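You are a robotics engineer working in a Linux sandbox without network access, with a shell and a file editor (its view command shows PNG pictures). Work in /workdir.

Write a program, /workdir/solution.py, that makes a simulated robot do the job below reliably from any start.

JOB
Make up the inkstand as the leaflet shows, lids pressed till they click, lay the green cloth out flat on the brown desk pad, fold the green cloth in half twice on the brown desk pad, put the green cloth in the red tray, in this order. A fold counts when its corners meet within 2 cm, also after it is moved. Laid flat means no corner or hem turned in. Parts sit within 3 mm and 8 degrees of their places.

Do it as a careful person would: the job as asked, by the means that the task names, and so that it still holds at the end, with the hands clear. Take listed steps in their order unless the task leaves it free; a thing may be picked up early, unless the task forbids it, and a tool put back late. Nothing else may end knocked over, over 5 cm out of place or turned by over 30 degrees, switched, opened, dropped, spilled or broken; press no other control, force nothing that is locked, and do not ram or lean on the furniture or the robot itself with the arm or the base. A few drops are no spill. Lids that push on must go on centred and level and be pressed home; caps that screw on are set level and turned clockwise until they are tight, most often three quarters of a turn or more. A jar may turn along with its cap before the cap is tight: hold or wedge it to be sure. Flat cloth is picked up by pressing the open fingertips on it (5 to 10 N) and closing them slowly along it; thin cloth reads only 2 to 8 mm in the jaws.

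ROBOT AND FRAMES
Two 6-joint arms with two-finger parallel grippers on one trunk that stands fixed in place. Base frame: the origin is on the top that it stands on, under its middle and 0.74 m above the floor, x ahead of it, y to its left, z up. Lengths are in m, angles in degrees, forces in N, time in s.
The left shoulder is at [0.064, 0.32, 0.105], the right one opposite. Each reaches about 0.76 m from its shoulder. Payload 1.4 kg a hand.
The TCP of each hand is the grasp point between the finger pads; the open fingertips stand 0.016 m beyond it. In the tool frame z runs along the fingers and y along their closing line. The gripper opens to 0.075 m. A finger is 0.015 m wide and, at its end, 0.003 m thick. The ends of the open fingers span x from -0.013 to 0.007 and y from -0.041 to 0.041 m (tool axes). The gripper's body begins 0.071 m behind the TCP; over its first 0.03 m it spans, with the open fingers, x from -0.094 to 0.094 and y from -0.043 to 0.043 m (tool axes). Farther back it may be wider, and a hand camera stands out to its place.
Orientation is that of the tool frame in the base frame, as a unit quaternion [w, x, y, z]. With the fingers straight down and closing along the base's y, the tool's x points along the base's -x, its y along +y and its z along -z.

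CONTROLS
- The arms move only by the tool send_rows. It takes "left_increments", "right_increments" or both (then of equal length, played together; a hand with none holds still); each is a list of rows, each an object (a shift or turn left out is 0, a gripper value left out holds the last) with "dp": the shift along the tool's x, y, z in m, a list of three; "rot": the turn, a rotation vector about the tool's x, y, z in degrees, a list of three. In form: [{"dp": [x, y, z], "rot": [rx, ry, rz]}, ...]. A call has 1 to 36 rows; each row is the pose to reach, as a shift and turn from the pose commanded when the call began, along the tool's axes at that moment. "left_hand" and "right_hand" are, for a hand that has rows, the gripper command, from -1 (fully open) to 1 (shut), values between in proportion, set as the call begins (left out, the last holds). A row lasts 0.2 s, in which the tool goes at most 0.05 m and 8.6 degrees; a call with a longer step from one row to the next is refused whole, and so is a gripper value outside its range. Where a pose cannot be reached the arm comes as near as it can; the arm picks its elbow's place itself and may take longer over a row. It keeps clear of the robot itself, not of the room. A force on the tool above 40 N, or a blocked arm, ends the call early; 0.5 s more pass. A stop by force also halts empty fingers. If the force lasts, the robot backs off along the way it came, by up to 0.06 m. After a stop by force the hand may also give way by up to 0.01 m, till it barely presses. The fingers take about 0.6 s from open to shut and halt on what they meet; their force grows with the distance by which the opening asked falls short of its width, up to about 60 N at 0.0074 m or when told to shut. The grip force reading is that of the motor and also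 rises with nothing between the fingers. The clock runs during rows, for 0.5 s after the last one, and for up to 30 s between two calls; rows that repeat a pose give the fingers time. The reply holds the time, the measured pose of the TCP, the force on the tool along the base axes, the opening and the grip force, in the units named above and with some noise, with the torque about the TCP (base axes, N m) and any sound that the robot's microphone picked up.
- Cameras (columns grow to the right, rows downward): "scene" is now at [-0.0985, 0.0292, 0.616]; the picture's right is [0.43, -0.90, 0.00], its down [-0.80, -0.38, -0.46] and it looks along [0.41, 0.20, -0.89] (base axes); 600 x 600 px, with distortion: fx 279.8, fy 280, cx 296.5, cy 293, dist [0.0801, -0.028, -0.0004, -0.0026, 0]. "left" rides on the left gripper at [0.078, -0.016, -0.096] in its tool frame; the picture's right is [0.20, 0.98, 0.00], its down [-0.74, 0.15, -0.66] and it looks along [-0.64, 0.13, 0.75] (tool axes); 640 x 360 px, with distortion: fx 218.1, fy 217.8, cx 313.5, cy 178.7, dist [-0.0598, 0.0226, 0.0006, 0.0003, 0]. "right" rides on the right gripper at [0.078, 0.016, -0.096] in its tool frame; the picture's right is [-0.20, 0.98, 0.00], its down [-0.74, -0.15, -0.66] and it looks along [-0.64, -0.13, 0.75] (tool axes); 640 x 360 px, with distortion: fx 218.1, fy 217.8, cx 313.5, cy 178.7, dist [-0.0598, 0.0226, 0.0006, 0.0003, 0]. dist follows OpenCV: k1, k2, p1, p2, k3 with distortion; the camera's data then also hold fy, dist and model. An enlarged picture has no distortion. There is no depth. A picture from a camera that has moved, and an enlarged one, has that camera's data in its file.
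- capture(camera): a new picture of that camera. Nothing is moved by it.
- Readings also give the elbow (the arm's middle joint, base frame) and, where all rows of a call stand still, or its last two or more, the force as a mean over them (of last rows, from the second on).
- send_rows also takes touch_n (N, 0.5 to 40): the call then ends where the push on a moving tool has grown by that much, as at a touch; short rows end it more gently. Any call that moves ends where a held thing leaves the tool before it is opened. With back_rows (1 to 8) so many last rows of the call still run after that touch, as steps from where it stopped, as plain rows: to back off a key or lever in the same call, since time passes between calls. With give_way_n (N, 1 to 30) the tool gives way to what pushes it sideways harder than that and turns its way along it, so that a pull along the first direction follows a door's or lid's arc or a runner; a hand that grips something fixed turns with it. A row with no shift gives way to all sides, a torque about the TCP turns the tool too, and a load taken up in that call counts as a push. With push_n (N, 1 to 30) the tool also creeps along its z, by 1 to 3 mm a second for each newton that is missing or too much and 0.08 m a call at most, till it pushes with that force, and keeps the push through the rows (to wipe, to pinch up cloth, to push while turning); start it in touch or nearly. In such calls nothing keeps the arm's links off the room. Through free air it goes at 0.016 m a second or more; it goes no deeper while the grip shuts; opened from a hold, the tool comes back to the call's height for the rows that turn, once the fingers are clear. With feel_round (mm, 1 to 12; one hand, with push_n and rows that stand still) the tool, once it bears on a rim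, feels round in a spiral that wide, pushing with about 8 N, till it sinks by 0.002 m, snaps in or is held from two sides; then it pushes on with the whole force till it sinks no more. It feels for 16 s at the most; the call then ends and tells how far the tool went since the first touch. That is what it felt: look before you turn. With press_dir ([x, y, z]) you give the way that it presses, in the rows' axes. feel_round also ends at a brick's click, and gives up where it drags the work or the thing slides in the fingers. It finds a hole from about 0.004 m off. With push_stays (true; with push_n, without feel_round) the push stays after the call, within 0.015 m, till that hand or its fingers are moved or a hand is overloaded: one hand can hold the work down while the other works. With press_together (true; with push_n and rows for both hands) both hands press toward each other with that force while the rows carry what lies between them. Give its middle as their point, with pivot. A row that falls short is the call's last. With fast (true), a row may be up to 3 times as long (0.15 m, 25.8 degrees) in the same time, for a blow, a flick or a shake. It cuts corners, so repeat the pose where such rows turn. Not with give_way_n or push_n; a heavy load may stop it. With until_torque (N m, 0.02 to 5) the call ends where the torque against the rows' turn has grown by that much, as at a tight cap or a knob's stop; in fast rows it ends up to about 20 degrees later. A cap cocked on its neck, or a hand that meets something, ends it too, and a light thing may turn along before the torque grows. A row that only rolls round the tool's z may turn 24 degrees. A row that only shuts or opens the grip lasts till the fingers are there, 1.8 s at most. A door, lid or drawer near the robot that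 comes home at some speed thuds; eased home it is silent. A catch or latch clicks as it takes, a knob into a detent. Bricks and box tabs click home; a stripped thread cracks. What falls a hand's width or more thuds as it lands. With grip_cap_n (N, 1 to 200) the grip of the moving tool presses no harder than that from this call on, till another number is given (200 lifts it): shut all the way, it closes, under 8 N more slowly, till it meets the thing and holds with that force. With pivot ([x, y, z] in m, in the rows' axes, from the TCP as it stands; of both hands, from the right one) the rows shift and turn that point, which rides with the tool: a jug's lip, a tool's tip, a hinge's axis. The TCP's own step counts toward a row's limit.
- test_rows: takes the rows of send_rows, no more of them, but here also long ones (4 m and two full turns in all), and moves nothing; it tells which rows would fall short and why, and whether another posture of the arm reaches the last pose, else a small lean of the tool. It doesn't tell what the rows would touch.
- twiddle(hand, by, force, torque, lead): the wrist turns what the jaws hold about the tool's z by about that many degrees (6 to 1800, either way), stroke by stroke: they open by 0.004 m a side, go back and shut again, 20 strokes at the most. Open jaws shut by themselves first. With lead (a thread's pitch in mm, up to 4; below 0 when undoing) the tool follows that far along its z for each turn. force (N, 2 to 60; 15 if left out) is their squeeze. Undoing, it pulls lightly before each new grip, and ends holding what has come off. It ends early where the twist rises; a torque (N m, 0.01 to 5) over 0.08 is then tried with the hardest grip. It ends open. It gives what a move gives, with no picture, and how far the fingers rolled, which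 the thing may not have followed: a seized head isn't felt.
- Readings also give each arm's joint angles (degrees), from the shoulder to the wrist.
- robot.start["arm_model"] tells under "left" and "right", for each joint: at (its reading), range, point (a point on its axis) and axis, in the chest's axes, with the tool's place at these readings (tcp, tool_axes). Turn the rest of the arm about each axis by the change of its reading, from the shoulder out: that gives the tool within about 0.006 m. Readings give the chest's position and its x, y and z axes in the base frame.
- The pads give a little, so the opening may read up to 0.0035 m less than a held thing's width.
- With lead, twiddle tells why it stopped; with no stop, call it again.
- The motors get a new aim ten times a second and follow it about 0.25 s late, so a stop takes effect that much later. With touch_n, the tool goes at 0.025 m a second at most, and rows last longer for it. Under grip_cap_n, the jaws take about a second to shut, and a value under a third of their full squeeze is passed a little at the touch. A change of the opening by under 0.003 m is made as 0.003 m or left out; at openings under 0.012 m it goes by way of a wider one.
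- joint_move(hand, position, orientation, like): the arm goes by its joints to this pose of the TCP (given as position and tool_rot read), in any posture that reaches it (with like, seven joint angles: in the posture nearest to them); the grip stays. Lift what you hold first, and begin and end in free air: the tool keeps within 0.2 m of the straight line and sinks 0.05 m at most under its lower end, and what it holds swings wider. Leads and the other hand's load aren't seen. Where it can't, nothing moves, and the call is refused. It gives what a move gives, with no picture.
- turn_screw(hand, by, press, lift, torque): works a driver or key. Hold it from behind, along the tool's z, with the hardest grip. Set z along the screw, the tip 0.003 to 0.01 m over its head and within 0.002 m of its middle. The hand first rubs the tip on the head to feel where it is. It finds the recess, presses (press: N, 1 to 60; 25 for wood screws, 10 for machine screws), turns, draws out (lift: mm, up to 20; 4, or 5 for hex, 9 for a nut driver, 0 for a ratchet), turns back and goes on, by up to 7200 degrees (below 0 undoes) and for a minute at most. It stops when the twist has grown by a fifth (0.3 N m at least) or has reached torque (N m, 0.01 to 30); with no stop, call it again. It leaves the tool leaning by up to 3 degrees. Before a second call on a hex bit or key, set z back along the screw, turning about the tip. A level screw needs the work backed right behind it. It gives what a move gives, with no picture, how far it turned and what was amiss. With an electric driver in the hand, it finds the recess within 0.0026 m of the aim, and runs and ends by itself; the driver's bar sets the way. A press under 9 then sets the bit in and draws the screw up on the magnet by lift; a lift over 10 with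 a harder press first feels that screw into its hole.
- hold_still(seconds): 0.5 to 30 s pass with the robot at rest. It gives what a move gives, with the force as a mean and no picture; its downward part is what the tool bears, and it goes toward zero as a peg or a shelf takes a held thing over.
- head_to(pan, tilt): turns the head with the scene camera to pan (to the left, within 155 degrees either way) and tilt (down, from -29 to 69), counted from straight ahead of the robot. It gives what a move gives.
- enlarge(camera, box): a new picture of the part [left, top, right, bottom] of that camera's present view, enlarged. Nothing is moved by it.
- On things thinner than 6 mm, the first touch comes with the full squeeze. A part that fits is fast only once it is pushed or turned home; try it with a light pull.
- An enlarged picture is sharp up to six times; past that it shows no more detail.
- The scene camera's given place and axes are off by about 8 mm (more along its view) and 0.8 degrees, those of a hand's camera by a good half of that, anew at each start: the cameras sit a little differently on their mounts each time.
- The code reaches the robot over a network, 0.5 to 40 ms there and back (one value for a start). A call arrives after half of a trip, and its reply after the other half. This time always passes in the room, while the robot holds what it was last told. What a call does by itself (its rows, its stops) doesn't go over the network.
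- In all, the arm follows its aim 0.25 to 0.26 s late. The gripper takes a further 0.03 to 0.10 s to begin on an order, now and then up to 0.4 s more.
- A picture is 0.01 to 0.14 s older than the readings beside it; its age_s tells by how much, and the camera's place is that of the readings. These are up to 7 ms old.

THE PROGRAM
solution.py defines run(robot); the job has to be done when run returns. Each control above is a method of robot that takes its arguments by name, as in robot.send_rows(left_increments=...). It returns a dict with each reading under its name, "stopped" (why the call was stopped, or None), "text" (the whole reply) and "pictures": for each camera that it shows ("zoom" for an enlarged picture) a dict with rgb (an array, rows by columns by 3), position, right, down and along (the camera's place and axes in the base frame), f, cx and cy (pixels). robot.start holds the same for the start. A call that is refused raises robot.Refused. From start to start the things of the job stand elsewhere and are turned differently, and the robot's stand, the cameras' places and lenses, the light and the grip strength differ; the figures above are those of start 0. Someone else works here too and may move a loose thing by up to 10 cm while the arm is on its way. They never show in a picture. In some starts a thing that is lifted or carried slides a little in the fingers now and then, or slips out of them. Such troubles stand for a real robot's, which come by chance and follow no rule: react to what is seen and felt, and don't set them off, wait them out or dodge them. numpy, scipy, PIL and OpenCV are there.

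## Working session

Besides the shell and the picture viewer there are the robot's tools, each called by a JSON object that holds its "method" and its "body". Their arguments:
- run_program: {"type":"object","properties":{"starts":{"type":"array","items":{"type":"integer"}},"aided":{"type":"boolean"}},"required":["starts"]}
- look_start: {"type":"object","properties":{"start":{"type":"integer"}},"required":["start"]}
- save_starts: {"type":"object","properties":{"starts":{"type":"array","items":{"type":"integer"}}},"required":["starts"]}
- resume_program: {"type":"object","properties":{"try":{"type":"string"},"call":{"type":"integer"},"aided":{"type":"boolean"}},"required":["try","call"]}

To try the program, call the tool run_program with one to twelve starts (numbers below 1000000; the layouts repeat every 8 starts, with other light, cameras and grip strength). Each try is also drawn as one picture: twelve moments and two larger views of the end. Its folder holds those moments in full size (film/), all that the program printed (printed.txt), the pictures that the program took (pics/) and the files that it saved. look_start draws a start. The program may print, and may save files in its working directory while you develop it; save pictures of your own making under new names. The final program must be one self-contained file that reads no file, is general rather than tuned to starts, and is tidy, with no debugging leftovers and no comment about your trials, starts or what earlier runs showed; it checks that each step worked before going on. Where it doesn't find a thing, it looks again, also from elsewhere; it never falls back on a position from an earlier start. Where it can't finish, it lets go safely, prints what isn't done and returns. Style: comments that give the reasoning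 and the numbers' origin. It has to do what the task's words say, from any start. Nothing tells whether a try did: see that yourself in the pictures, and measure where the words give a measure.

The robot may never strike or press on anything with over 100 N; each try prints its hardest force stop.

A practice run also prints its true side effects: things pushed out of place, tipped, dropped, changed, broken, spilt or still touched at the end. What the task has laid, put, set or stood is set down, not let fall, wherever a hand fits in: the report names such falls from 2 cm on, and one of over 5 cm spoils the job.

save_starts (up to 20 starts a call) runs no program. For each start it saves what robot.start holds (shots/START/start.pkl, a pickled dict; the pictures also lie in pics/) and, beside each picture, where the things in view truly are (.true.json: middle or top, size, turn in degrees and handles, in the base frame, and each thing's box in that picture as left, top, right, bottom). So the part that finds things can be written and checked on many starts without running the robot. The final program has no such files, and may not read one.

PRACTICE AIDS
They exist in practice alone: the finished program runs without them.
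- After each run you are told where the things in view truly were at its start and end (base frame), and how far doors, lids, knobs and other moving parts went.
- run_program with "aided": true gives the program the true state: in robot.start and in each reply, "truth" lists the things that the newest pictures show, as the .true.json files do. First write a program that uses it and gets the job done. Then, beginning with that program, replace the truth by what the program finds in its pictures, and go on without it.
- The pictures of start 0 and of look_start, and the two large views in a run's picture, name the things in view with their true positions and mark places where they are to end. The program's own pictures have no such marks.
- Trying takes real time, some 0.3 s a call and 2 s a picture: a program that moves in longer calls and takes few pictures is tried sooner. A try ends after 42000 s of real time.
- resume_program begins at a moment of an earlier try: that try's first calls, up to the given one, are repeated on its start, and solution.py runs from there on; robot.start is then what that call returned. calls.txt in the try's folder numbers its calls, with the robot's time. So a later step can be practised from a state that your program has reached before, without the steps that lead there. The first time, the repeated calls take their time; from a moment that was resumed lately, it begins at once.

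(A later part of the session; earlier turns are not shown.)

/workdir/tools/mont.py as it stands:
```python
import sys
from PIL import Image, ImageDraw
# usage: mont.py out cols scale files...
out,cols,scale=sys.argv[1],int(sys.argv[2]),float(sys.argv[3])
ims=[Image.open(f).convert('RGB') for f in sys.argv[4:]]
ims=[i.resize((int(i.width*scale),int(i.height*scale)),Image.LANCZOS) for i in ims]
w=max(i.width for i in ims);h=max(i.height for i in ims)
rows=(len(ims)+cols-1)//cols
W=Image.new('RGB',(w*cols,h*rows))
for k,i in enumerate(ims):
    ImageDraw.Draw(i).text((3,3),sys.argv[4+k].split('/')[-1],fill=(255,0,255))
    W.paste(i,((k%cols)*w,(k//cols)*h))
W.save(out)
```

View /workdir/pics/m.png

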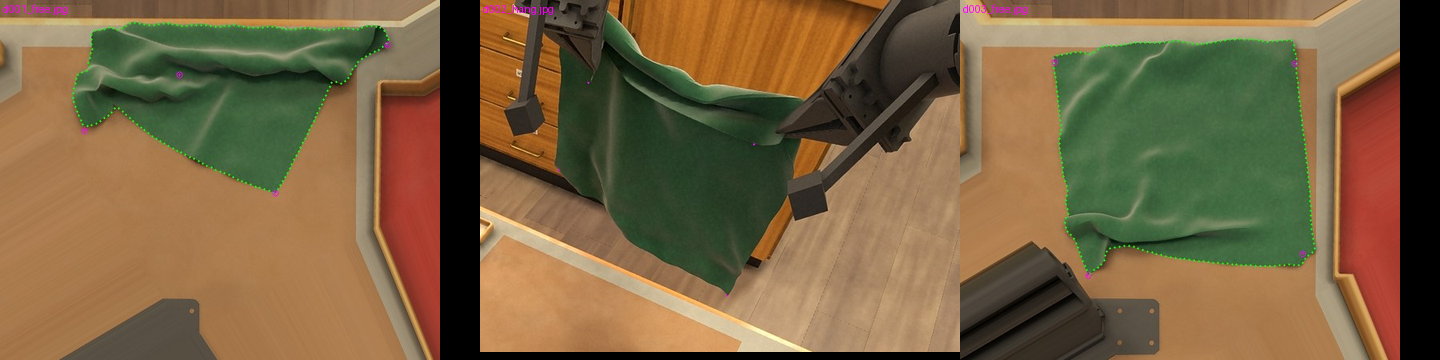

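```bash
cd /workdir && wc -l src/*.py && cat tools/b.sh tools/d.sh
```

```text
  208 src/a_geo.py
  227 src/b_see.py
  302 src/c_rig.py
   84 src/d_cal.py
   83 src/dbg.py
    3 src/exp.py
  302 src/m_cloth.py
   17 src/x_tmp.py
 1226 total
#!/bin/bash
cd /workdir/src; cat [a-y]_*.py dbg.py ${1:-exp.py} > ../solution.py; python3 -m py_compile ../solution.py
#!/bin/bash
# montage of the debug pictures of a run: d.sh cols scale [pattern] [run]
d=${4:-$(ls -d /workdir/runs/* | sort | tail -1)}
[ -d $d ] || d=/workdir/runs/$d
rm -f /workdir/pics/m.png; ls $d/d*.jpg >/dev/null 2>&1 && python3 /workdir/tools/mont.py /workdir/pics/m.png $1 $2 $(ls $d/d*.jpg | grep -E "${3:-.}")
echo $d
```

```bash
cd /workdir && cat src/a_geo.py src/b_see.py
```

```text
import copy

import cv2
import numpy as np
from scipy import ndimage
from scipy.spatial.distance import cdist
from scipy.spatial.transform import Rotation


class Trouble(Exception):
    """A step has not gone as it should."""


# ---------------------------------------------------------------- geometry

UP = np.array([0.0, 0.0, 1.0])


def rot(axis, degrees):
    c, s = np.cos(np.radians(degrees)), np.sin(np.radians(degrees))
    if axis == 'x':
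        return np.array([[1, 0, 0], [0, c, -s], [0, s, c]])
    if axis == 'y':
        return np.array([[c, 0, s], [0, 1, 0], [-s, 0, c]])
    return np.array([[c, -s, 0], [s, c, 0], [0, 0, 1]])


def turn(vector):
    return Rotation.from_rotvec(np.array(vector, float), degrees=True).as_matrix()


def turn_of(R):
    return Rotation.from_matrix(R).as_rotvec(degrees=True)


def wrap(angle, period=360.0):
    return (angle + period / 2) % period - period / 2


def length(v):
    return np.linalg.norm(v, axis=-1)


def unit(v):
    return v / np.maximum(length(v), 1e-12)[..., None]


def heading(v):
    return float(np.degrees(np.arctan2(v[1], v[0])))


def toward(degrees):
    return np.array([np.cos(np.radians(degrees)), np.sin(np.radians(degrees))])


def at(xy, z):
    """Points of the desk's plane, raised to the height z."""
    xy = np.asarray(xy, float)[..., :2]
    return np.concatenate([xy, np.broadcast_to(z, xy.shape[:-1])[..., None]], -1)


def down(yaw, pitch=0.0, roll=0.0):
    """Fingers down, the hand's camera facing the heading yaw; pitch swings the tips that way."""
    return rot('z', yaw) @ rot('y', -pitch) @ rot('x', roll) @ np.diag([-1.0, 1.0, -1.0])


def placed(points, where):
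    """Points given in a thing's own axes, for the thing standing at (x, y, yaw)."""
    return np.asarray(points, float) @ rot('z', where[2]).T + [where[0], where[1], 0.0]


# -------------------------------------------------------------- kinematics

# Link sizes and ranges as robot.start['arm_model'] gives them; its third joint does not move.
FOOT = {'left': np.array([0.06, 0.30, 0.105]), 'right': np.array([0.06, -0.30, 0.105])}
SHOULDER_OUT, UPPER_ARM, FOREARM, WRIST = 0.02, 0.264, np.array([0.245, 0.0, 0.06]), 0.074
TCP_FROM_WRIST = np.array([0.044, 0.0, 0.1663])
RANGES = np.array([[-148, 173], [-88, 118], [2, 175], [-88, 88], [2, 178], [-118, 118]], float)
ELBOW_STRAIGHT = np.degrees(np.arctan2(FOREARM[2], FOREARM[0]))
MIRROR = {'left': -1.0, 'right': 1.0}


def forward(side, q):
    """Pose (p, R) of the TCP at the joint angles q."""
    m = MIRROR[side]
    R = rot('z', m * q[0])
    p = FOOT[side] + R[:, 0] * SHOULDER_OUT
    for angle, link in ((q[1], [0, 0, UPPER_ARM]), (q[2] - 90, FOREARM), (q[3], [WRIST, 0, 0])):
        R = R @ rot('y', angle)
        p = p + R @ link
    R = R @ rot('z', m * (90 - q[4])) @ rot('x', m * q[5]) @ rot('y', 90)
    return p + R @ TCP_FROM_WRIST, R


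def inverse(side, p, R):
    """Joint angles (elbow up) for a pose of the TCP; too far out, the arm is just stretched."""
    m = MIRROR[side]
    wrist = p - R @ TCP_FROM_WRIST - FOOT[side]
    azimuth = heading(wrist)
    R = rot('z', -azimuth) @ R
    swing = np.degrees(np.arcsin(np.clip(R[1, 2], -1, 1)))
    pitch = wrap(heading([R[0, 2], -R[2, 2]]) - 90) + 90
    out = length(wrist[:2]) - SHOULDER_OUT - WRIST * np.cos(np.radians(pitch))
    up = wrist[2] + WRIST * np.sin(np.radians(pitch))
    span, fore = np.hypot(out, up), length(FOREARM)
    bend = np.arccos(np.clip((span ** 2 - UPPER_ARM ** 2 - fore ** 2) / (2 * UPPER_ARM * fore), -1, 1))
    lift = np.arccos(np.clip((span ** 2 + UPPER_ARM ** 2 - fore ** 2) / (2 * UPPER_ARM * span), -1, 1))
    shoulder, elbow = np.degrees(np.arctan2(out, up) - lift), np.degrees(bend) + ELBOW_STRAIGHT
    roll = heading(((rot('y', pitch) @ rot('z', swing)).T @ R[:, 1])[1:])
    return np.array([m * azimuth, shoulder, elbow, pitch - shoulder - elbow + 90, 90 - m * swing, m * roll])


def margin(side, p, R):
    """Degrees left to the nearest joint limit; a nearly straight elbow counts as one."""
    q = inverse(side, p, R)
    return min((q - RANGES[:, 0]).min(), (RANGES[:, 1] - q).min(), q[2] - ELBOW_STRAIGHT - 10)


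def chain(a, b, n):
    """A row of n balls (x, y, z, radius) from the ball a to the ball b."""
    return np.linspace(np.asarray(a, float), np.asarray(b, float), n)


def gap(balls, others):
    """The least distance between two sets of balls."""
    return (cdist(balls[:, :3], others[:, :3]) - balls[:, 3:] - others[:, 3]).min() if len(others) else 1.0


def hand_balls(side, p, R, opening):
    """Balls that fill the gripper and its camera, laid over their pictures from the head."""
    camera_y, jaw = MIRROR[side] * 0.016, opening / 2
    balls = [chain([0.078, camera_y, -0.096, 0.020], [0.078, camera_y, -0.096, 0.020], 1),
             chain([0.055, camera_y, -0.108, 0.010], [0.0, 0.0, -0.135, 0.010], 4),
             chain([-0.044, 0, -0.115, 0.036], [-0.044, 0, -0.175, 0.042], 3)]
    for s in (-1, 1):
        balls += [chain([-0.005, s * 0.028, -0.086, 0.017], [-0.080, s * 0.028, -0.086, 0.017], 5),
                  chain([0.001, s * (jaw + 0.003), 0.004, 0.005], [-0.004, s * (jaw + 0.014), -0.055, 0.014], 6),
                  chain([-0.012, s * (jaw + 0.003), -0.016, 0.004], [-0.045, s * (jaw + 0.008), -0.062, 0.010], 4)]
    balls = np.concatenate(balls)
    return np.c_[balls[:, :3] @ R.T + p, balls[:, 3]]


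def link_balls(side, p, R):
    """Balls that fill an arm: first its foot and upper arm, then its forearm and wrist.

    They are as wide as the room that the robot keeps clear of itself, as test_rows tells it.
    """
    q, (x, y, _) = inverse(side, p, R), FOOT[side]
    plane = rot('z', MIRROR[side] * q[0])
    shoulder = FOOT[side] + plane[:, 0] * SHOULDER_OUT
    elbow = shoulder + plane @ rot('y', q[1]) @ [0, 0, UPPER_ARM]
    wrist = elbow + plane @ rot('y', q[1] + q[2] - 90) @ FOREARM
    return (np.r_[chain([x, y - 0.075, 0.03, 0.043], [x, y + 0.075, 0.03, 0.043], 7),
                  chain([x, y, 0.02, 0.06], [x, y, 0.08, 0.064], 3), chain([*shoulder, 0.046], [*elbow, 0.040], 9)],
            np.r_[chain([*elbow, 0.062], [*wrist, 0.056], 8),
                  chain([*wrist, 0.056], [*(p - R @ TCP_FROM_WRIST), 0.056], 3)])


# ----------------------------------------------------------- least squares

def jacobian(function, x, steps):
    base = function(x)
    return base, np.stack([(function(x + step) - base) / step.sum() for step in np.diag(steps)], -1)


class Estimate:
    """Named groups of unknowns with priors, fitted to all observations by robust Gauss-Newton."""

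    def __init__(self):
        self.slots, self.terms = {}, []
        self.x, self.prior, self.sd, self.cov = np.zeros(0), np.zeros(0), np.zeros(0), np.zeros((0, 0))

    def add(self, name, value, sd):
        old, sd = len(self.x), np.asarray(sd, float)
        value = np.broadcast_to(value, sd.shape)
        self.slots[name] = np.arange(old, old + len(sd))
        self.x, self.prior, self.sd = np.r_[self.x, value], np.r_[self.prior, value], np.r_[self.sd, sd]
        cov = np.diag(self.sd ** 2)
        cov[:old, :old] = self.cov
        self.cov = cov

    def __getitem__(self, name):
        return self.x[self.slots[name]]

    def index(self, names):
        return np.concatenate([self.slots[name] for name in names])

    def belief(self, names):
        i = self.index(names)
        return self.x[i], self.cov[np.ix_(i, i)]

    def observe(self, names, residual):
        """Take in one more observation; residual gives its misfit in standard deviations."""
        self.terms.append((self.index(names), residual))
        for _ in range(12):
            H, g = np.diag(self.sd ** -2), (self.x - self.prior) * self.sd ** -2
            for i, term in self.terms:
                r, J = jacobian(term, self.x[i], self.sd[i] * 1e-3)
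                weight = 1 / (1 + (r / max(1.5, 2 * np.median(np.abs(r)))) ** 2)
                H[np.ix_(i, i)] += J.T @ (J * weight[:, None])
                g[i] += J.T @ (r * weight)
            self.cov = np.linalg.inv(H)
            step = self.cov @ g
            self.x = self.x - step
            if np.abs(step / self.sd).max() < 0.01:
                break


# ---------------------------------------------------------------- pictures

class View:
    """A picture with its camera; the columns of R are the picture's right, down and along."""

    def __init__(self, picture):
        self.rgb = np.asarray(picture['rgb'], np.float32)
        self.size = np.array(self.rgb.shape[1::-1])
        u, _, v = np.linalg.svd(np.array([picture['right'], picture['down'], picture['along']], float).T)
        self.p, self.R = np.array(picture['position'], float), u @ v
        self.f = np.array([picture['f'], picture.get('fy', picture['f'])], float)
        self.c = np.array([picture['cx'], picture['cy']], float) - 0.5  # count from pixel centres
        self.dist = np.array(picture.get('dist', np.zeros(5)), float)
        self.lens = np.zeros(3)  # errors of the given lens data: scale, and centre in radians

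    def moved(self, p, R, lens=None):
        view = copy.copy(self)
        view.p, view.R, view.lens = p, R, self.lens if lens is None else lens
        return view

    def pixels(self, D):
        """Pixels of points that are given in the camera's own axes."""
        xy = D[..., :2] / np.maximum(D[..., 2:], 0.005) * (1 + self.lens[0]) + self.lens[1:]
        if self.dist.any():
            k1, k2, p1, p2, _ = self.dist
            x, y = xy[..., 0], xy[..., 1]
            r2 = np.minimum(x * x + y * y, 3.5)  # the polynomial holds only within the picture
            s = 1 + k1 * r2 + k2 * r2 * r2
            xy = np.stack([x * s + 2 * p1 * x * y + p2 * (r2 + 2 * x * x),
                           y * s + p1 * (r2 + 2 * y * y) + 2 * p2 * x * y], -1)
        return xy * self.f + self.c

    def project(self, points):
        return self.pixels((np.asarray(points, float) - self.p) @ self.R)

    def rays(self, uv):
        uv = np.asarray(uv, float)
        D = at((uv - self.c) / self.f, 1.0)
        for _ in range(8 if self.dist.any() else 2):
            D[..., :2] += (uv - self.pixels(D)) / self.f
        return unit(D) @ self.R.T

    def on_level(self, uv, z):
        """Where the rays through these pixels come down to the height z."""
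        d = self.rays(uv)
        return self.p + d * ((z - self.p[2]) / np.minimum(d[..., 2], -1e-3))[..., None]

    def inside(self, uv, border=3):
        return ((uv > border) & (uv < self.size - 1 - border)).all(-1)


def sample(image, uv):
    """Bilinear lookup of an image at an array of pixels."""
    flat = np.clip(np.asarray(uv, np.float32).reshape(-1, 2), -1e4, 1e4)
    table = np.pad(flat, ((0, -len(flat) % 1024), (0, 0))).reshape(-1, 1024, 2)
    out = cv2.remap(image, table, None, cv2.INTER_LINEAR, borderMode=cv2.BORDER_REPLICATE)
    return out.reshape((-1,) + image.shape[2:])[:len(flat)].reshape(np.shape(uv)[:-1] + image.shape[2:])


def blur(image, sigma):
    return cv2.GaussianBlur(np.asarray(image, np.float32), (0, 0), sigma)


class Plan:
    """A grid over the desk; the first index runs along x, the second along y."""

    def __init__(self, low, high, cell):
        self.low, self.cell = np.array(low, float), cell
        self.xy = np.stack(np.meshgrid(*(np.arange(a, b, cell) for a, b in zip(low, high)), indexing='ij'), -1)

    def picture(self, view, z):
        """The level z as the view shows it, seen from straight above, and which cells are in view."""
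        uv = view.project(at(self.xy, z))
        return sample(view.rgb, uv), view.inside(uv)

    def pixel(self, xy):
        return ((np.asarray(xy)[..., :2] - self.low) / self.cell)[..., ::-1]

    def place(self, pixel):
        return np.asarray(pixel, float)[..., ::-1] * self.cell + self.low


# An outline is an array (n, 2, 3) of edge elements: a point and one a hair further along the edge.
# Seen from above, the surface that the outline belongs to lies on its left.

def segment(a, b, n):
    a, b = np.asarray(a, float), np.asarray(b, float)
    points = a + (b - a) * ((np.arange(n) + 1) / (n + 1))[:, None]
    return np.stack([points, points + unit(b - a) * 1e-4], 1)


def polygon(corners, n):
    return np.concatenate([segment(a, b, n) for a, b in zip(corners, np.roll(corners, -1, 0))])


def rectangle(x, y, z, size_x, size_y):
    return at(np.array([[-1, -1], [1, -1], [1, 1], [-1, 1]]) * [size_x / 2, size_y / 2] + [x, y], z)


def arc(x, y, z, radius, n, start=0.0, sweep=360.0):
    a = np.radians(start + sweep * (np.arange(n) + 0.5) / n)[:, None] + np.sign(sweep) * np.array([0, 1e-3])
    return at(np.stack([x + radius * np.cos(a), y + radius * np.sin(a)], -1), z)


def normals(elements):
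    """Unit vectors toward the left of edge elements in a picture."""
    t = unit(elements[..., 1, :] - elements[..., 0, :])
    return np.stack([t[..., 1], -t[..., 0]], -1)


def contrast(change, tint):
    """A change of colour as one number: along the tint, or its size where no tint is expected."""
    return length(change) if tint is None else (change * tint).sum(-1)


def find_edges(view, elements, tint, reach, least):
    """Search across each element for its edge: the points, their normals and which were found."""
    n = normals(elements)
    s = np.arange(-reach - 1.5, reach + 1.51, 0.5)
    lines = elements[:, 0, None] + n[:, None] * s[:, None]
    along = n[:, None, ::-1] * [1, -1]
    # Lens blur mixes light, not grey values, so edges are located in squared values; the
    # logarithm then makes their strength independent of shadow and exposure.
    light = np.mean([sample(view.rgb, lines + k * along) for k in (-2, -1, 0, 1, 2)], 0) ** 2 + 100
    light = ndimage.gaussian_filter1d(light, 1.5, axis=1, mode='nearest')
    level = ndimage.uniform_filter1d(light, 41, axis=1, mode='nearest')
    rise = contrast((light[:, 2:] - light[:, :-2]) / (2 * level[:, 1:-1]), None if tint is None else tint[..., None, :])
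    s = s[1:-1]
    peak = np.zeros_like(rise)
    peak[:, 1:-1] = np.where((rise[:, 1:-1] >= rise[:, 2:]) & (rise[:, 1:-1] >= rise[:, :-2]), rise[:, 1:-1], 0)
    k = np.clip(np.argmax(peak * np.exp(-(s / reach) ** 2), 1), 1, len(s) - 2)
    i = np.arange(len(k))
    a, b, c = rise[i, k - 1], rise[i, k], rise[i, k + 1]
    offset = s[k] + 0.5 * np.clip(0.5 * (a - c) / np.minimum(a - 2 * b + c, -1e-9), -1, 1)
    points = elements[:, 0] + n * offset[:, None]
    return points, n, (peak[i, k] > least) & view.inside(points)


class EdgeFit:
    """Lays an outline that depends on some unknowns onto the edges of a picture.

    outline(x) gives the edge elements in pixels; x0 and cov say what is known of x beforehand.
    hidden is an image that is 1 where something else is known to be in front.
    """

    def __init__(self, view, outline, x0, cov, tint=None, hidden=None, strong=0.15):
        self.view, self.outline, self.tint, self.strong = view, outline, tint, strong
        self.hidden = np.zeros(view.rgb.shape[:2], np.float32) if hidden is None else hidden
        values, vectors = np.linalg.eigh(cov)
        self.x0, self.root = np.array(x0, float), vectors * np.sqrt(np.maximum(values, 1e-18))
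        z = self.search()
        for reach in (6.0, 3.5, 2.5, 2.5):
            z = self.refine(z, reach)
        self.x, self.surprise = self.x0 + self.root @ z, float(length(z))
        self.found &= np.abs(self.misfit(self.x, True)) < 1.0
        self.count = int(self.found.sum())
        self.share = self.count / max(self.visible(outline(self.x)[:, 0]).sum(), 1)

    def visible(self, uv):
        return self.view.inside(uv) & (sample(self.hidden, uv) < 0.5)

    def search(self):
        """Random search from coarse to fine, in units of the prior's standard deviations."""
        rng = np.random.default_rng(0)
        z, scale = np.zeros(len(self.x0)), 1.3
        while True:
            elements, J = jacobian(lambda w: self.outline(self.x0 + self.root @ w), z, np.full(len(z), 0.01))
            near = np.flatnonzero(self.view.inside(elements[:, 0], -40))
            if len(near) < 8:
                return z
            near = near[::1 + len(near) // 160]
            elements, J = elements[near], J[near, 0]
            spread = scale * np.median(np.sqrt((J ** 2).sum((1, 2))))
            if spread < 2.5:
                return z
            soft = min(max(spread / 7, 1.0), 8.0)
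            image, across = np.log(blur(self.view.rgb, soft) + 10), normals(elements) * 1.5 * soft
            tries = z + scale * rng.normal(size=(2500, len(z))) * (np.arange(2500) > 0)[:, None]
            uv = elements[:, 0] + ((tries - z) @ J.reshape(-1, len(z)).T).reshape(len(tries), -1, 2)
            tint = self.tint if self.tint is None or self.tint.ndim == 1 else self.tint[near]
            rise = np.tanh(contrast(sample(image, uv + across) - sample(image, uv - across), tint) / self.strong)
            seen = self.visible(uv)
            score = (rise * seen).sum(1) / np.maximum(seen.sum(1), 0.8 * np.median(seen.sum(1)) + 1)
            # Keep only the part of the step that shows in the picture.
            flat, best = J.reshape(-1, len(z)), tries[score.argmax()]
            z = np.linalg.solve(flat.T @ flat + np.eye(len(z)) * len(flat) * (soft / 8) ** 2, flat.T @ (flat @ best))
            scale *= 0.45

    def refine(self, z, reach):
        elements = self.outline(self.x0 + self.root @ z)
        self.points, self.across, self.found = find_edges(self.view, elements, self.tint, reach, self.strong / 10)
        self.found &= self.visible(self.points)
        for _ in range(3):
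            r, J = jacobian(lambda w: self.misfit(self.x0 + self.root @ w), z, np.full(len(z), 0.001))
            weight = 1 / (1 + (r / (reach / 5)) ** 2) / 0.5 ** 2  # an edge is good to half a pixel
            self.information = J.T @ (J * weight[:, None]) + np.eye(len(z))
            z = z - np.linalg.solve(self.information, J.T @ (r * weight) + z)
        return z

    def misfit(self, x, everywhere=False):
        """Pixels between the outline and the edges found."""
        r = ((self.outline(x)[:, 0] - self.points) * self.across).sum(1)
        return r if everywhere else r[self.found]


def locate(view, outline, z, tint, strong, plan, yaws):
    """Search a plan for a level outline at the height z: its (x, y, yaw) and a score up to 1."""
    image, seen = plan.picture(view, z)
    image = contrast(np.log(blur(image, 1.0) + 10), tint).astype(np.float32)
    slope = np.dstack(np.gradient(image)) * 3 / strong
    size = np.maximum(length(slope), 1e-6)
    slope = (slope * (np.tanh(size) / size * seen)[..., None]).astype(np.float32)
    half = int(length(outline[:, 0, :2]).max() / plan.cell) + 2
    slope = np.pad(slope, ((half, half), (half, half), (0, 0)))
    best = (-1.0, None)
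    for yaw in yaws:
        turned = placed(outline, (0, 0, yaw))[..., :2]
        cells = np.round(turned[:, 0] / plan.cell).astype(int) + half
        kernel = np.zeros((2 * half + 1, 2 * half + 1, 2), np.float32)
        np.add.at(kernel, (cells[:, 0], cells[:, 1]), -normals(turned) / len(cells))
        score = cv2.matchTemplate(slope, kernel, cv2.TM_CCORR)
        cell = np.unravel_index(score.argmax(), score.shape)
        if score[cell] > best[0]:
            best = (float(score[cell]), np.r_[plan.xy[cell], yaw])
    return best[1], best[0]
```

```bash
cd /workdir && cat src/c_rig.py
```

```text
# ------------------------------------------------------------------- arms

FULL_OPENING = 0.076  # m of opening for a gripper command of -1; the jaws stop at 0.075
TIP = 0.016           # the fingertips stand this far beyond the TCP
# Each start has its own errors. The arm: six joint offsets and the sag of three joints (degrees)
# and a shift of the whole (m). A camera: turn (degrees) and shift (m) on its mount, and its lens.
ARM_SD = [1.2, 1.0, 1.0, 3.0, 3.0, 3.0, 0.7, 1.2, 1.2, 0.012, 0.012, 0.006]
HAND_CAMERA_SD = [0.5] * 3 + [0.006] * 3 + [0.006] * 3
HEAD_CAMERA_SD = [0.9] * 3 + [0.010] * 3 + [0.006] * 3
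PLAY_SD = [0.08, 0.08, 0.08, 0.2, 0.2, 0.2]  # degrees; backlash, different after every move
TIPS = np.array([0.004, 0.0, TIP])  # the point between the very ends of the fingers
POLE = np.r_[[[0, 0, 0.02, 0.055]], chain([0, 0, 0.06, 0.036], [-0.16, 0, 0.58, 0.036], 16)]  # bears the head


def over(tips, R):
    """The pose that puts the fingertips at this point."""
    return np.asarray(tips, float) - R @ TIPS, R


def between(a, b, share):
    return a[0] + (b[0] - a[0]) * share, a[1] @ turn(turn_of(a[1].T @ b[1]) * share)


def rows_for(a, b, step):
    """Rows needed between two poses; 7 degrees a row stay under the limit of 8.6."""
    return max(1, int(np.ceil(max(length(b[0] - a[0]) / step, length(turn_of(a[1].T @ b[1])) / 7))))


def true_joints(q, errors):
    """Joint angles as they truly are, from those read. A joint sags as its load reaches out."""
    upper, fore, hand = np.radians([q[1], q[1] + q[2] - ELBOW_STRAIGHT, q[1] + q[2] + q[3]])
    hand_out = np.sin(hand) * np.sin(np.radians(q[4]))
    fore_out = np.sin(fore) - 1 + 0.3 * hand_out
    sag = errors[6:9] * [np.sin(upper) - 0.3 + 0.7 * fore_out, fore_out, hand_out]
    return q + errors[:6] + np.r_[0, sag, 0, 0]


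class Arm:
    """One arm. All poses that go in and out are true ones; only aim and read are the motors'."""

    def __init__(self, rig, side):
        self.rig, self.side = rig, side
        start = rig.robot.start
        self.take_readings(start)
        self.aim, self.opening = self.read, self.width
        model, camera = start['arm_model'][side], View(start['pictures'][side])
        R = Rotation.from_matrix(np.array(model['tool_axes']).T).as_matrix()
        self.mount = (R.T @ (camera.p - self.read[0]), R.T @ camera.R)
        self.lens = camera.moved(*self.mount)  # the whole picture, in the tool's axes
        self.unknowns = [side + ' arm', side + ' camera']
        rig.model.add(self.unknowns[0], 0.0, ARM_SD)
        rig.model.add(self.unknowns[1], 0.0, HAND_CAMERA_SD)

    def take_readings(self, reply):
        w, x, y, z = reply[self.side + '_tool_rot']
        self.read = (np.array(reply[self.side + '_position'], float), Rotation.from_quat([x, y, z, w]).as_matrix())
        self.width = reply[self.side + '_width']
        self.force = np.array(reply[self.side + '_ft_force'], float)

    def truly(self, pose):
        errors = self.rig.model[self.unknowns[0]]
        p, R = forward(self.side, true_joints(inverse(self.side, *pose), errors))
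        return p + errors[9:], R

    def as_read(self, pose):
        errors = self.rig.model[self.unknowns[0]]
        wanted = inverse(self.side, pose[0] - errors[9:], pose[1])
        q = wanted
        for _ in range(3):
            q = q + wanted - true_joints(q, errors)
        return forward(self.side, q)

    @property
    def pose(self):
        return self.truly(self.read)

    @property
    def goal(self):
        return self.truly(self.aim)

    @property
    def tips(self):
        p, R = self.pose
        return p + R @ TIPS

    @property
    def other(self):
        return self.rig.right if self is self.rig.left else self.rig.left

    def outward(self, point):
        return heading(np.asarray(point)[:2] - FOOT[self.side][:2])

    def margin(self, p, R):
        return margin(self.side, *self.as_read((np.asarray(p, float), R)))

    def balls(self, pose=None):
        pose = pose or self.goal
        return np.concatenate([hand_balls(self.side, *pose, self.opening), *link_balls(self.side, *pose)])

    def ease(self, pose, others=(), opening=None):
        """1 or more where a pose is comfortable, 0 where a joint is at its end or the arm touches.

        The robot keeps clear of itself by its readings, so that part is judged by them too.
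        """
        opening, read = self.opening if opening is None else opening, self.as_read(pose)
        joints = margin(self.side, *read) / 8
        if joints < 0:
            return joints
        hand = hand_balls(self.side, *pose, opening)
        own = gap(hand_balls(self.side, *read, opening), np.r_[link_balls(self.side, *read)[0], POLE])
        bulky = hand[hand[:, 3] > 0.015]
        room = min([gap(hand, balls) for balls in self.rig.obstacles.values()] + [(bulky[:, 2] - bulky[:, 3]).min()])
        return min(joints, own / 0.015, room / 0.01, gap(self.balls(pose), others) / 0.04)

    def lean(self, tips, yaw, pitch=0):
        """The pose for the fingertips at this point that leans in or out no more than it must."""
        out = self.outward(tips)
        wanted = down(np.clip(wrap(yaw - out), -105, 105), pitch)
        tried = []
        for tilt in sorted(range(-60, 101, 3), key=abs):
            pose = over(tips, rot('z', out) @ rot('y', -tilt) @ wanted)
            tried.append((self.ease(pose), pose))
            if tried[-1][0] >= 1:
                break
        return max(tried, key=lambda option: option[0])[1]

    def line(self, p, R=None, step=0.03, start=None):
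        start = start or self.goal
        end = (np.asarray(p, float), start[1] if R is None else R)
        n = rows_for(start, end, step)
        return [between(start, end, k / n) for k in range(1, n + 1)]

    def sweep(self, p, R, step=0.035, start=None):
        """Poses on the way along which all joints turn evenly, so that none meets its limit."""
        a, b = (inverse(self.side, *self.as_read(pose)) for pose in (start or self.goal, (np.asarray(p, float), R)))
        n = 2
        while True:
            poses = [forward(self.side, a + (b - a) * k / n) for k in range(n + 1)]
            worst = max(max(length(u[0] - v[0]) / step, length(turn_of(u[1].T @ v[1])) / 7)
                        for u, v in zip(poses, poses[1:]))
            if worst <= 1:
                return [self.truly(pose) for pose in poses[1:]]
            n = max(n + 1, int(n * worst))

    def way(self, p, R, start=None):
        """A clear way through free air: one sweep, or else two by the shortest of many detours."""
        ends, others = [start or self.goal, (np.asarray(p, float), R)], self.other.balls()
        a, b = (inverse(self.side, *self.as_read(pose)) for pose in ends)
        least = min(1.0, *(self.ease(pose, others) for pose in ends)) - 0.15
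        lowest = min((p + R @ TIPS)[2] for p, R in ends) - 0.015

        def clear(q):
            pose = self.truly(forward(self.side, q))
            return (pose[0] + pose[1] @ TIPS)[2] > lowest and self.ease(pose, others) > least

        def open_between(a, b):
            return all(map(clear, np.linspace(a, b, 2 + int(np.abs(b - a).max() / 2.5))))

        if open_between(a, b):
            return self.sweep(*ends[1], start=ends[0])
        rng = np.random.default_rng(0)
        detours = a + (b - a) * rng.random((600, 6)) + rng.normal(size=(600, 6)) * np.linspace(5, 45, 600)[:, None]
        for q in sorted(detours, key=lambda q: length(q - a) + length(q - b)):
            if (RANGES[:, 0] < q).all() and (q < RANGES[:, 1]).all() and open_between(q, a) and open_between(q, b):
                first = self.sweep(*self.truly(forward(self.side, q)), start=ends[0])
                return first + self.sweep(*ends[1], start=first[-1])
        raise Trouble('the %s arm finds no clear way' % self.side)

    def go(self, p, R, **options):
        return self.follow(self.way(p, R), **options)

    def follow(self, poses, opening=None, **options):
        return self.rig.play({self: poses}, {} if opening is None else {self: opening}, **options)

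    def move(self, p, R=None, step=0.03, **options):
        return self.follow(self.line(p, R, step), **options)

    def swing(self, p, R, **options):
        return self.follow(self.sweep(p, R), **options)

    def grip(self, opening, rows=3, **options):
        return self.follow([self.goal] * rows, opening, rest=0, **options)

    def camera(self, view, x):
        """The view as it truly is, given x: the errors of arm and camera and the joints' play."""
        p, R = forward(self.side, true_joints(view.joints, x[:12]) + x[21:27])
        p = p + x[9:12]
        seen = view.moved(p + R @ (self.mount[0] + x[15:18]), R @ turn(x[12:15]) @ self.mount[1], x[18:21])
        seen.tool = (p, R)
        return seen

    def from_tool(self, view, x=None):
        """The view in the tool's axes."""
        x = self.rig.model[self.unknowns[1]] if x is None else x
        return view.moved(self.mount[0] + x[3:6], turn(x[:3]) @ self.mount[1], x[6:9])

    def look(self, points=None, border=10):
        """A picture from the hand; with points (in the tool's axes), enlarged around them."""
        view = self.rig.shoot(self.side, self.from_tool(self.lens), points, border)
        return self.adopt(view)

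    def adopt(self, view):
        R = view.R @ self.mount[1].T
        view.joints, view.width = inverse(self.side, view.p - R @ self.mount[0], R), self.width
        return self.camera(view, np.r_[self.rig.model.belief(self.unknowns)[0], np.zeros(6)])

    def fingers_in(self, view, grow=0.002):
        """An image that is 1 where the gripper hides the view (hulls measured in its pictures)."""
        mask, local = np.zeros(view.rgb.shape[:2], np.float32), self.from_tool(view)
        finger = np.array([[0.007, 0, 0.017], [0.007, 0.004, 0.017], [0.0, 0, 0.017], [0.009, 0.008, -0.006],
                           [0.009, 0.027, -0.052], [0.009, 0, -0.052], [-0.035, 0, -0.045], [-0.08, 0, -0.07],
                           [-0.03, 0.03, -0.08], [-0.015, 0, -0.012]])
        hulls = [(finger + [0, view.width / 2, 0]) * [1, s, 1] for s in (-1, 1)]
        hulls.append(np.array([[x, y, z] for y in (-0.07, 0.07) for x, z in ((-0.095, -0.066), (0.0, -0.11))]))
        for hull in hulls:
            corners = cv2.convexHull(np.round(np.clip(local.project(hull), -9999, 9999)).astype(np.int32))
            cv2.fillConvexPoly(mask, corners, 1.0)
            cv2.polylines(mask, [corners], True, 1.0, 1 + int(2 * grow * view.f[0] / 0.12))
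        return mask


class Rig:
    """The robot, with a model of the errors of its arms and cameras that it fits as it looks."""

    def __init__(self, robot):
        self.robot, self.model, self.obstacles = robot, Estimate(), {}
        self.model.add('head camera', 0.0, HEAD_CAMERA_SD)
        self.left, self.right = Arm(self, 'left'), Arm(self, 'right')
        self.head = View(robot.start['pictures']['scene'])

    def play(self, paths, openings=None, rest=2, free=True, **options):
        """Move the arms along their lists of poses, together; returns the last reply.

        rest rows let the lagging arms arrive. free says that the move ends touching nothing.
        """
        n = max(len(path) for path in paths.values()) + rest
        paths = {arm: [arm.as_read(pose) for pose in path] for arm, path in paths.items()}
        paths = {arm: path + path[-1:] * (n - len(path)) for arm, path in paths.items()}
        for arm, opening in (openings or {}).items():
            arm.opening = opening
            options[arm.side + '_hand'] = float(np.clip(1 - 2 * opening / FULL_OPENING, -1, 1))
        done = 0
        while done < n:
            # A call takes 36 rows, and a turn is told without ambiguity up to half a circle.
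            count = 1
            while done + count < n and count < 36 and all(
                    length(turn_of(arm.aim[1].T @ path[done + count][1])) < 165 for arm, path in paths.items()):
                count += 1
            rows = {arm.side + '_increments': [{'dp': (arm.aim[1].T @ (p - arm.aim[0])).tolist(),
                                                'rot': turn_of(arm.aim[1].T @ R).tolist()}
                                               for p, R in path[done:done + count]] for arm, path in paths.items()}
            reply = self.robot.send_rows(**rows, **options)
            done += count
            reply['cut'] = bool(reply['stopped']) or 'out of reach' in reply['text']
            for arm in (self.left, self.right):
                arm.take_readings(reply)
            for arm, path in paths.items():
                arm.aim = path[done - 1]
                # Stops and pushes shift the commanded pose unseen; at rest it is the pose read.
                astray = length(arm.aim[0] - arm.read[0]) > 0.002 or length(turn_of(arm.aim[1].T @ arm.read[1])) > 0.8
                if reply['cut'] or 'push_n' in options or (free and rest and done == n and astray):
                    arm.aim = arm.read
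            if reply['cut']:
                raise Trouble(reply['stopped'] or 'a pose was out of reach')
        return reply

    def travel(self, stations, step=0.025, **options):
        """Take the arms through their lists of poses, reaching each station at the same moment."""
        paths = {arm: [arm.goal] for arm in stations}
        for poses in zip(*stations.values()):
            n = max(rows_for(path[-1], pose, step) for path, pose in zip(paths.values(), poses))
            for path, pose in zip(paths.values(), poses):
                path += [between(path[-1], pose, k / n) for k in range(1, n + 1)]
        return self.play({arm: path[1:] for arm, path in paths.items()}, **options)

    def shoot(self, camera, whole, points, border):
        if points is None:
            return View(self.robot.capture(camera=camera)['pictures'][camera])
        uv = whole.project(points).reshape(-1, 2)
        low, high = np.clip(uv.min(0) - border, 0, whole.size), np.clip(uv.max(0) + border, 0, whole.size)
        half = whole.size / 2 * max(((high - low) / whole.size).max(), 1 / 6)  # sharp up to six times
        middle = np.clip((low + high) / 2, half, whole.size - half)
        box = np.round(np.r_[middle - half, middle + half]).astype(int).tolist()
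        return View(self.robot.enlarge(camera=camera, box=box)['pictures']['zoom'])

    def turn_head(self, pan, tilt):
        self.robot.head_to(pan=pan, tilt=tilt)
        self.head = self.shoot('scene', self.head, None, 0)

    def head_camera(self, view, x):
        p, R = view.given
        return view.moved(p + R @ x[3:6], R @ turn(x[:3]), x[6:9])

    def look(self, points=None, border=6):
        """A picture from the head; with points, enlarged around them."""
        return self.adopt(self.shoot('scene', self.adopt(self.head), points, border))

    def adopt(self, view):
        view.given = (view.p, view.R)
        return self.head_camera(view, self.model['head camera'])
```

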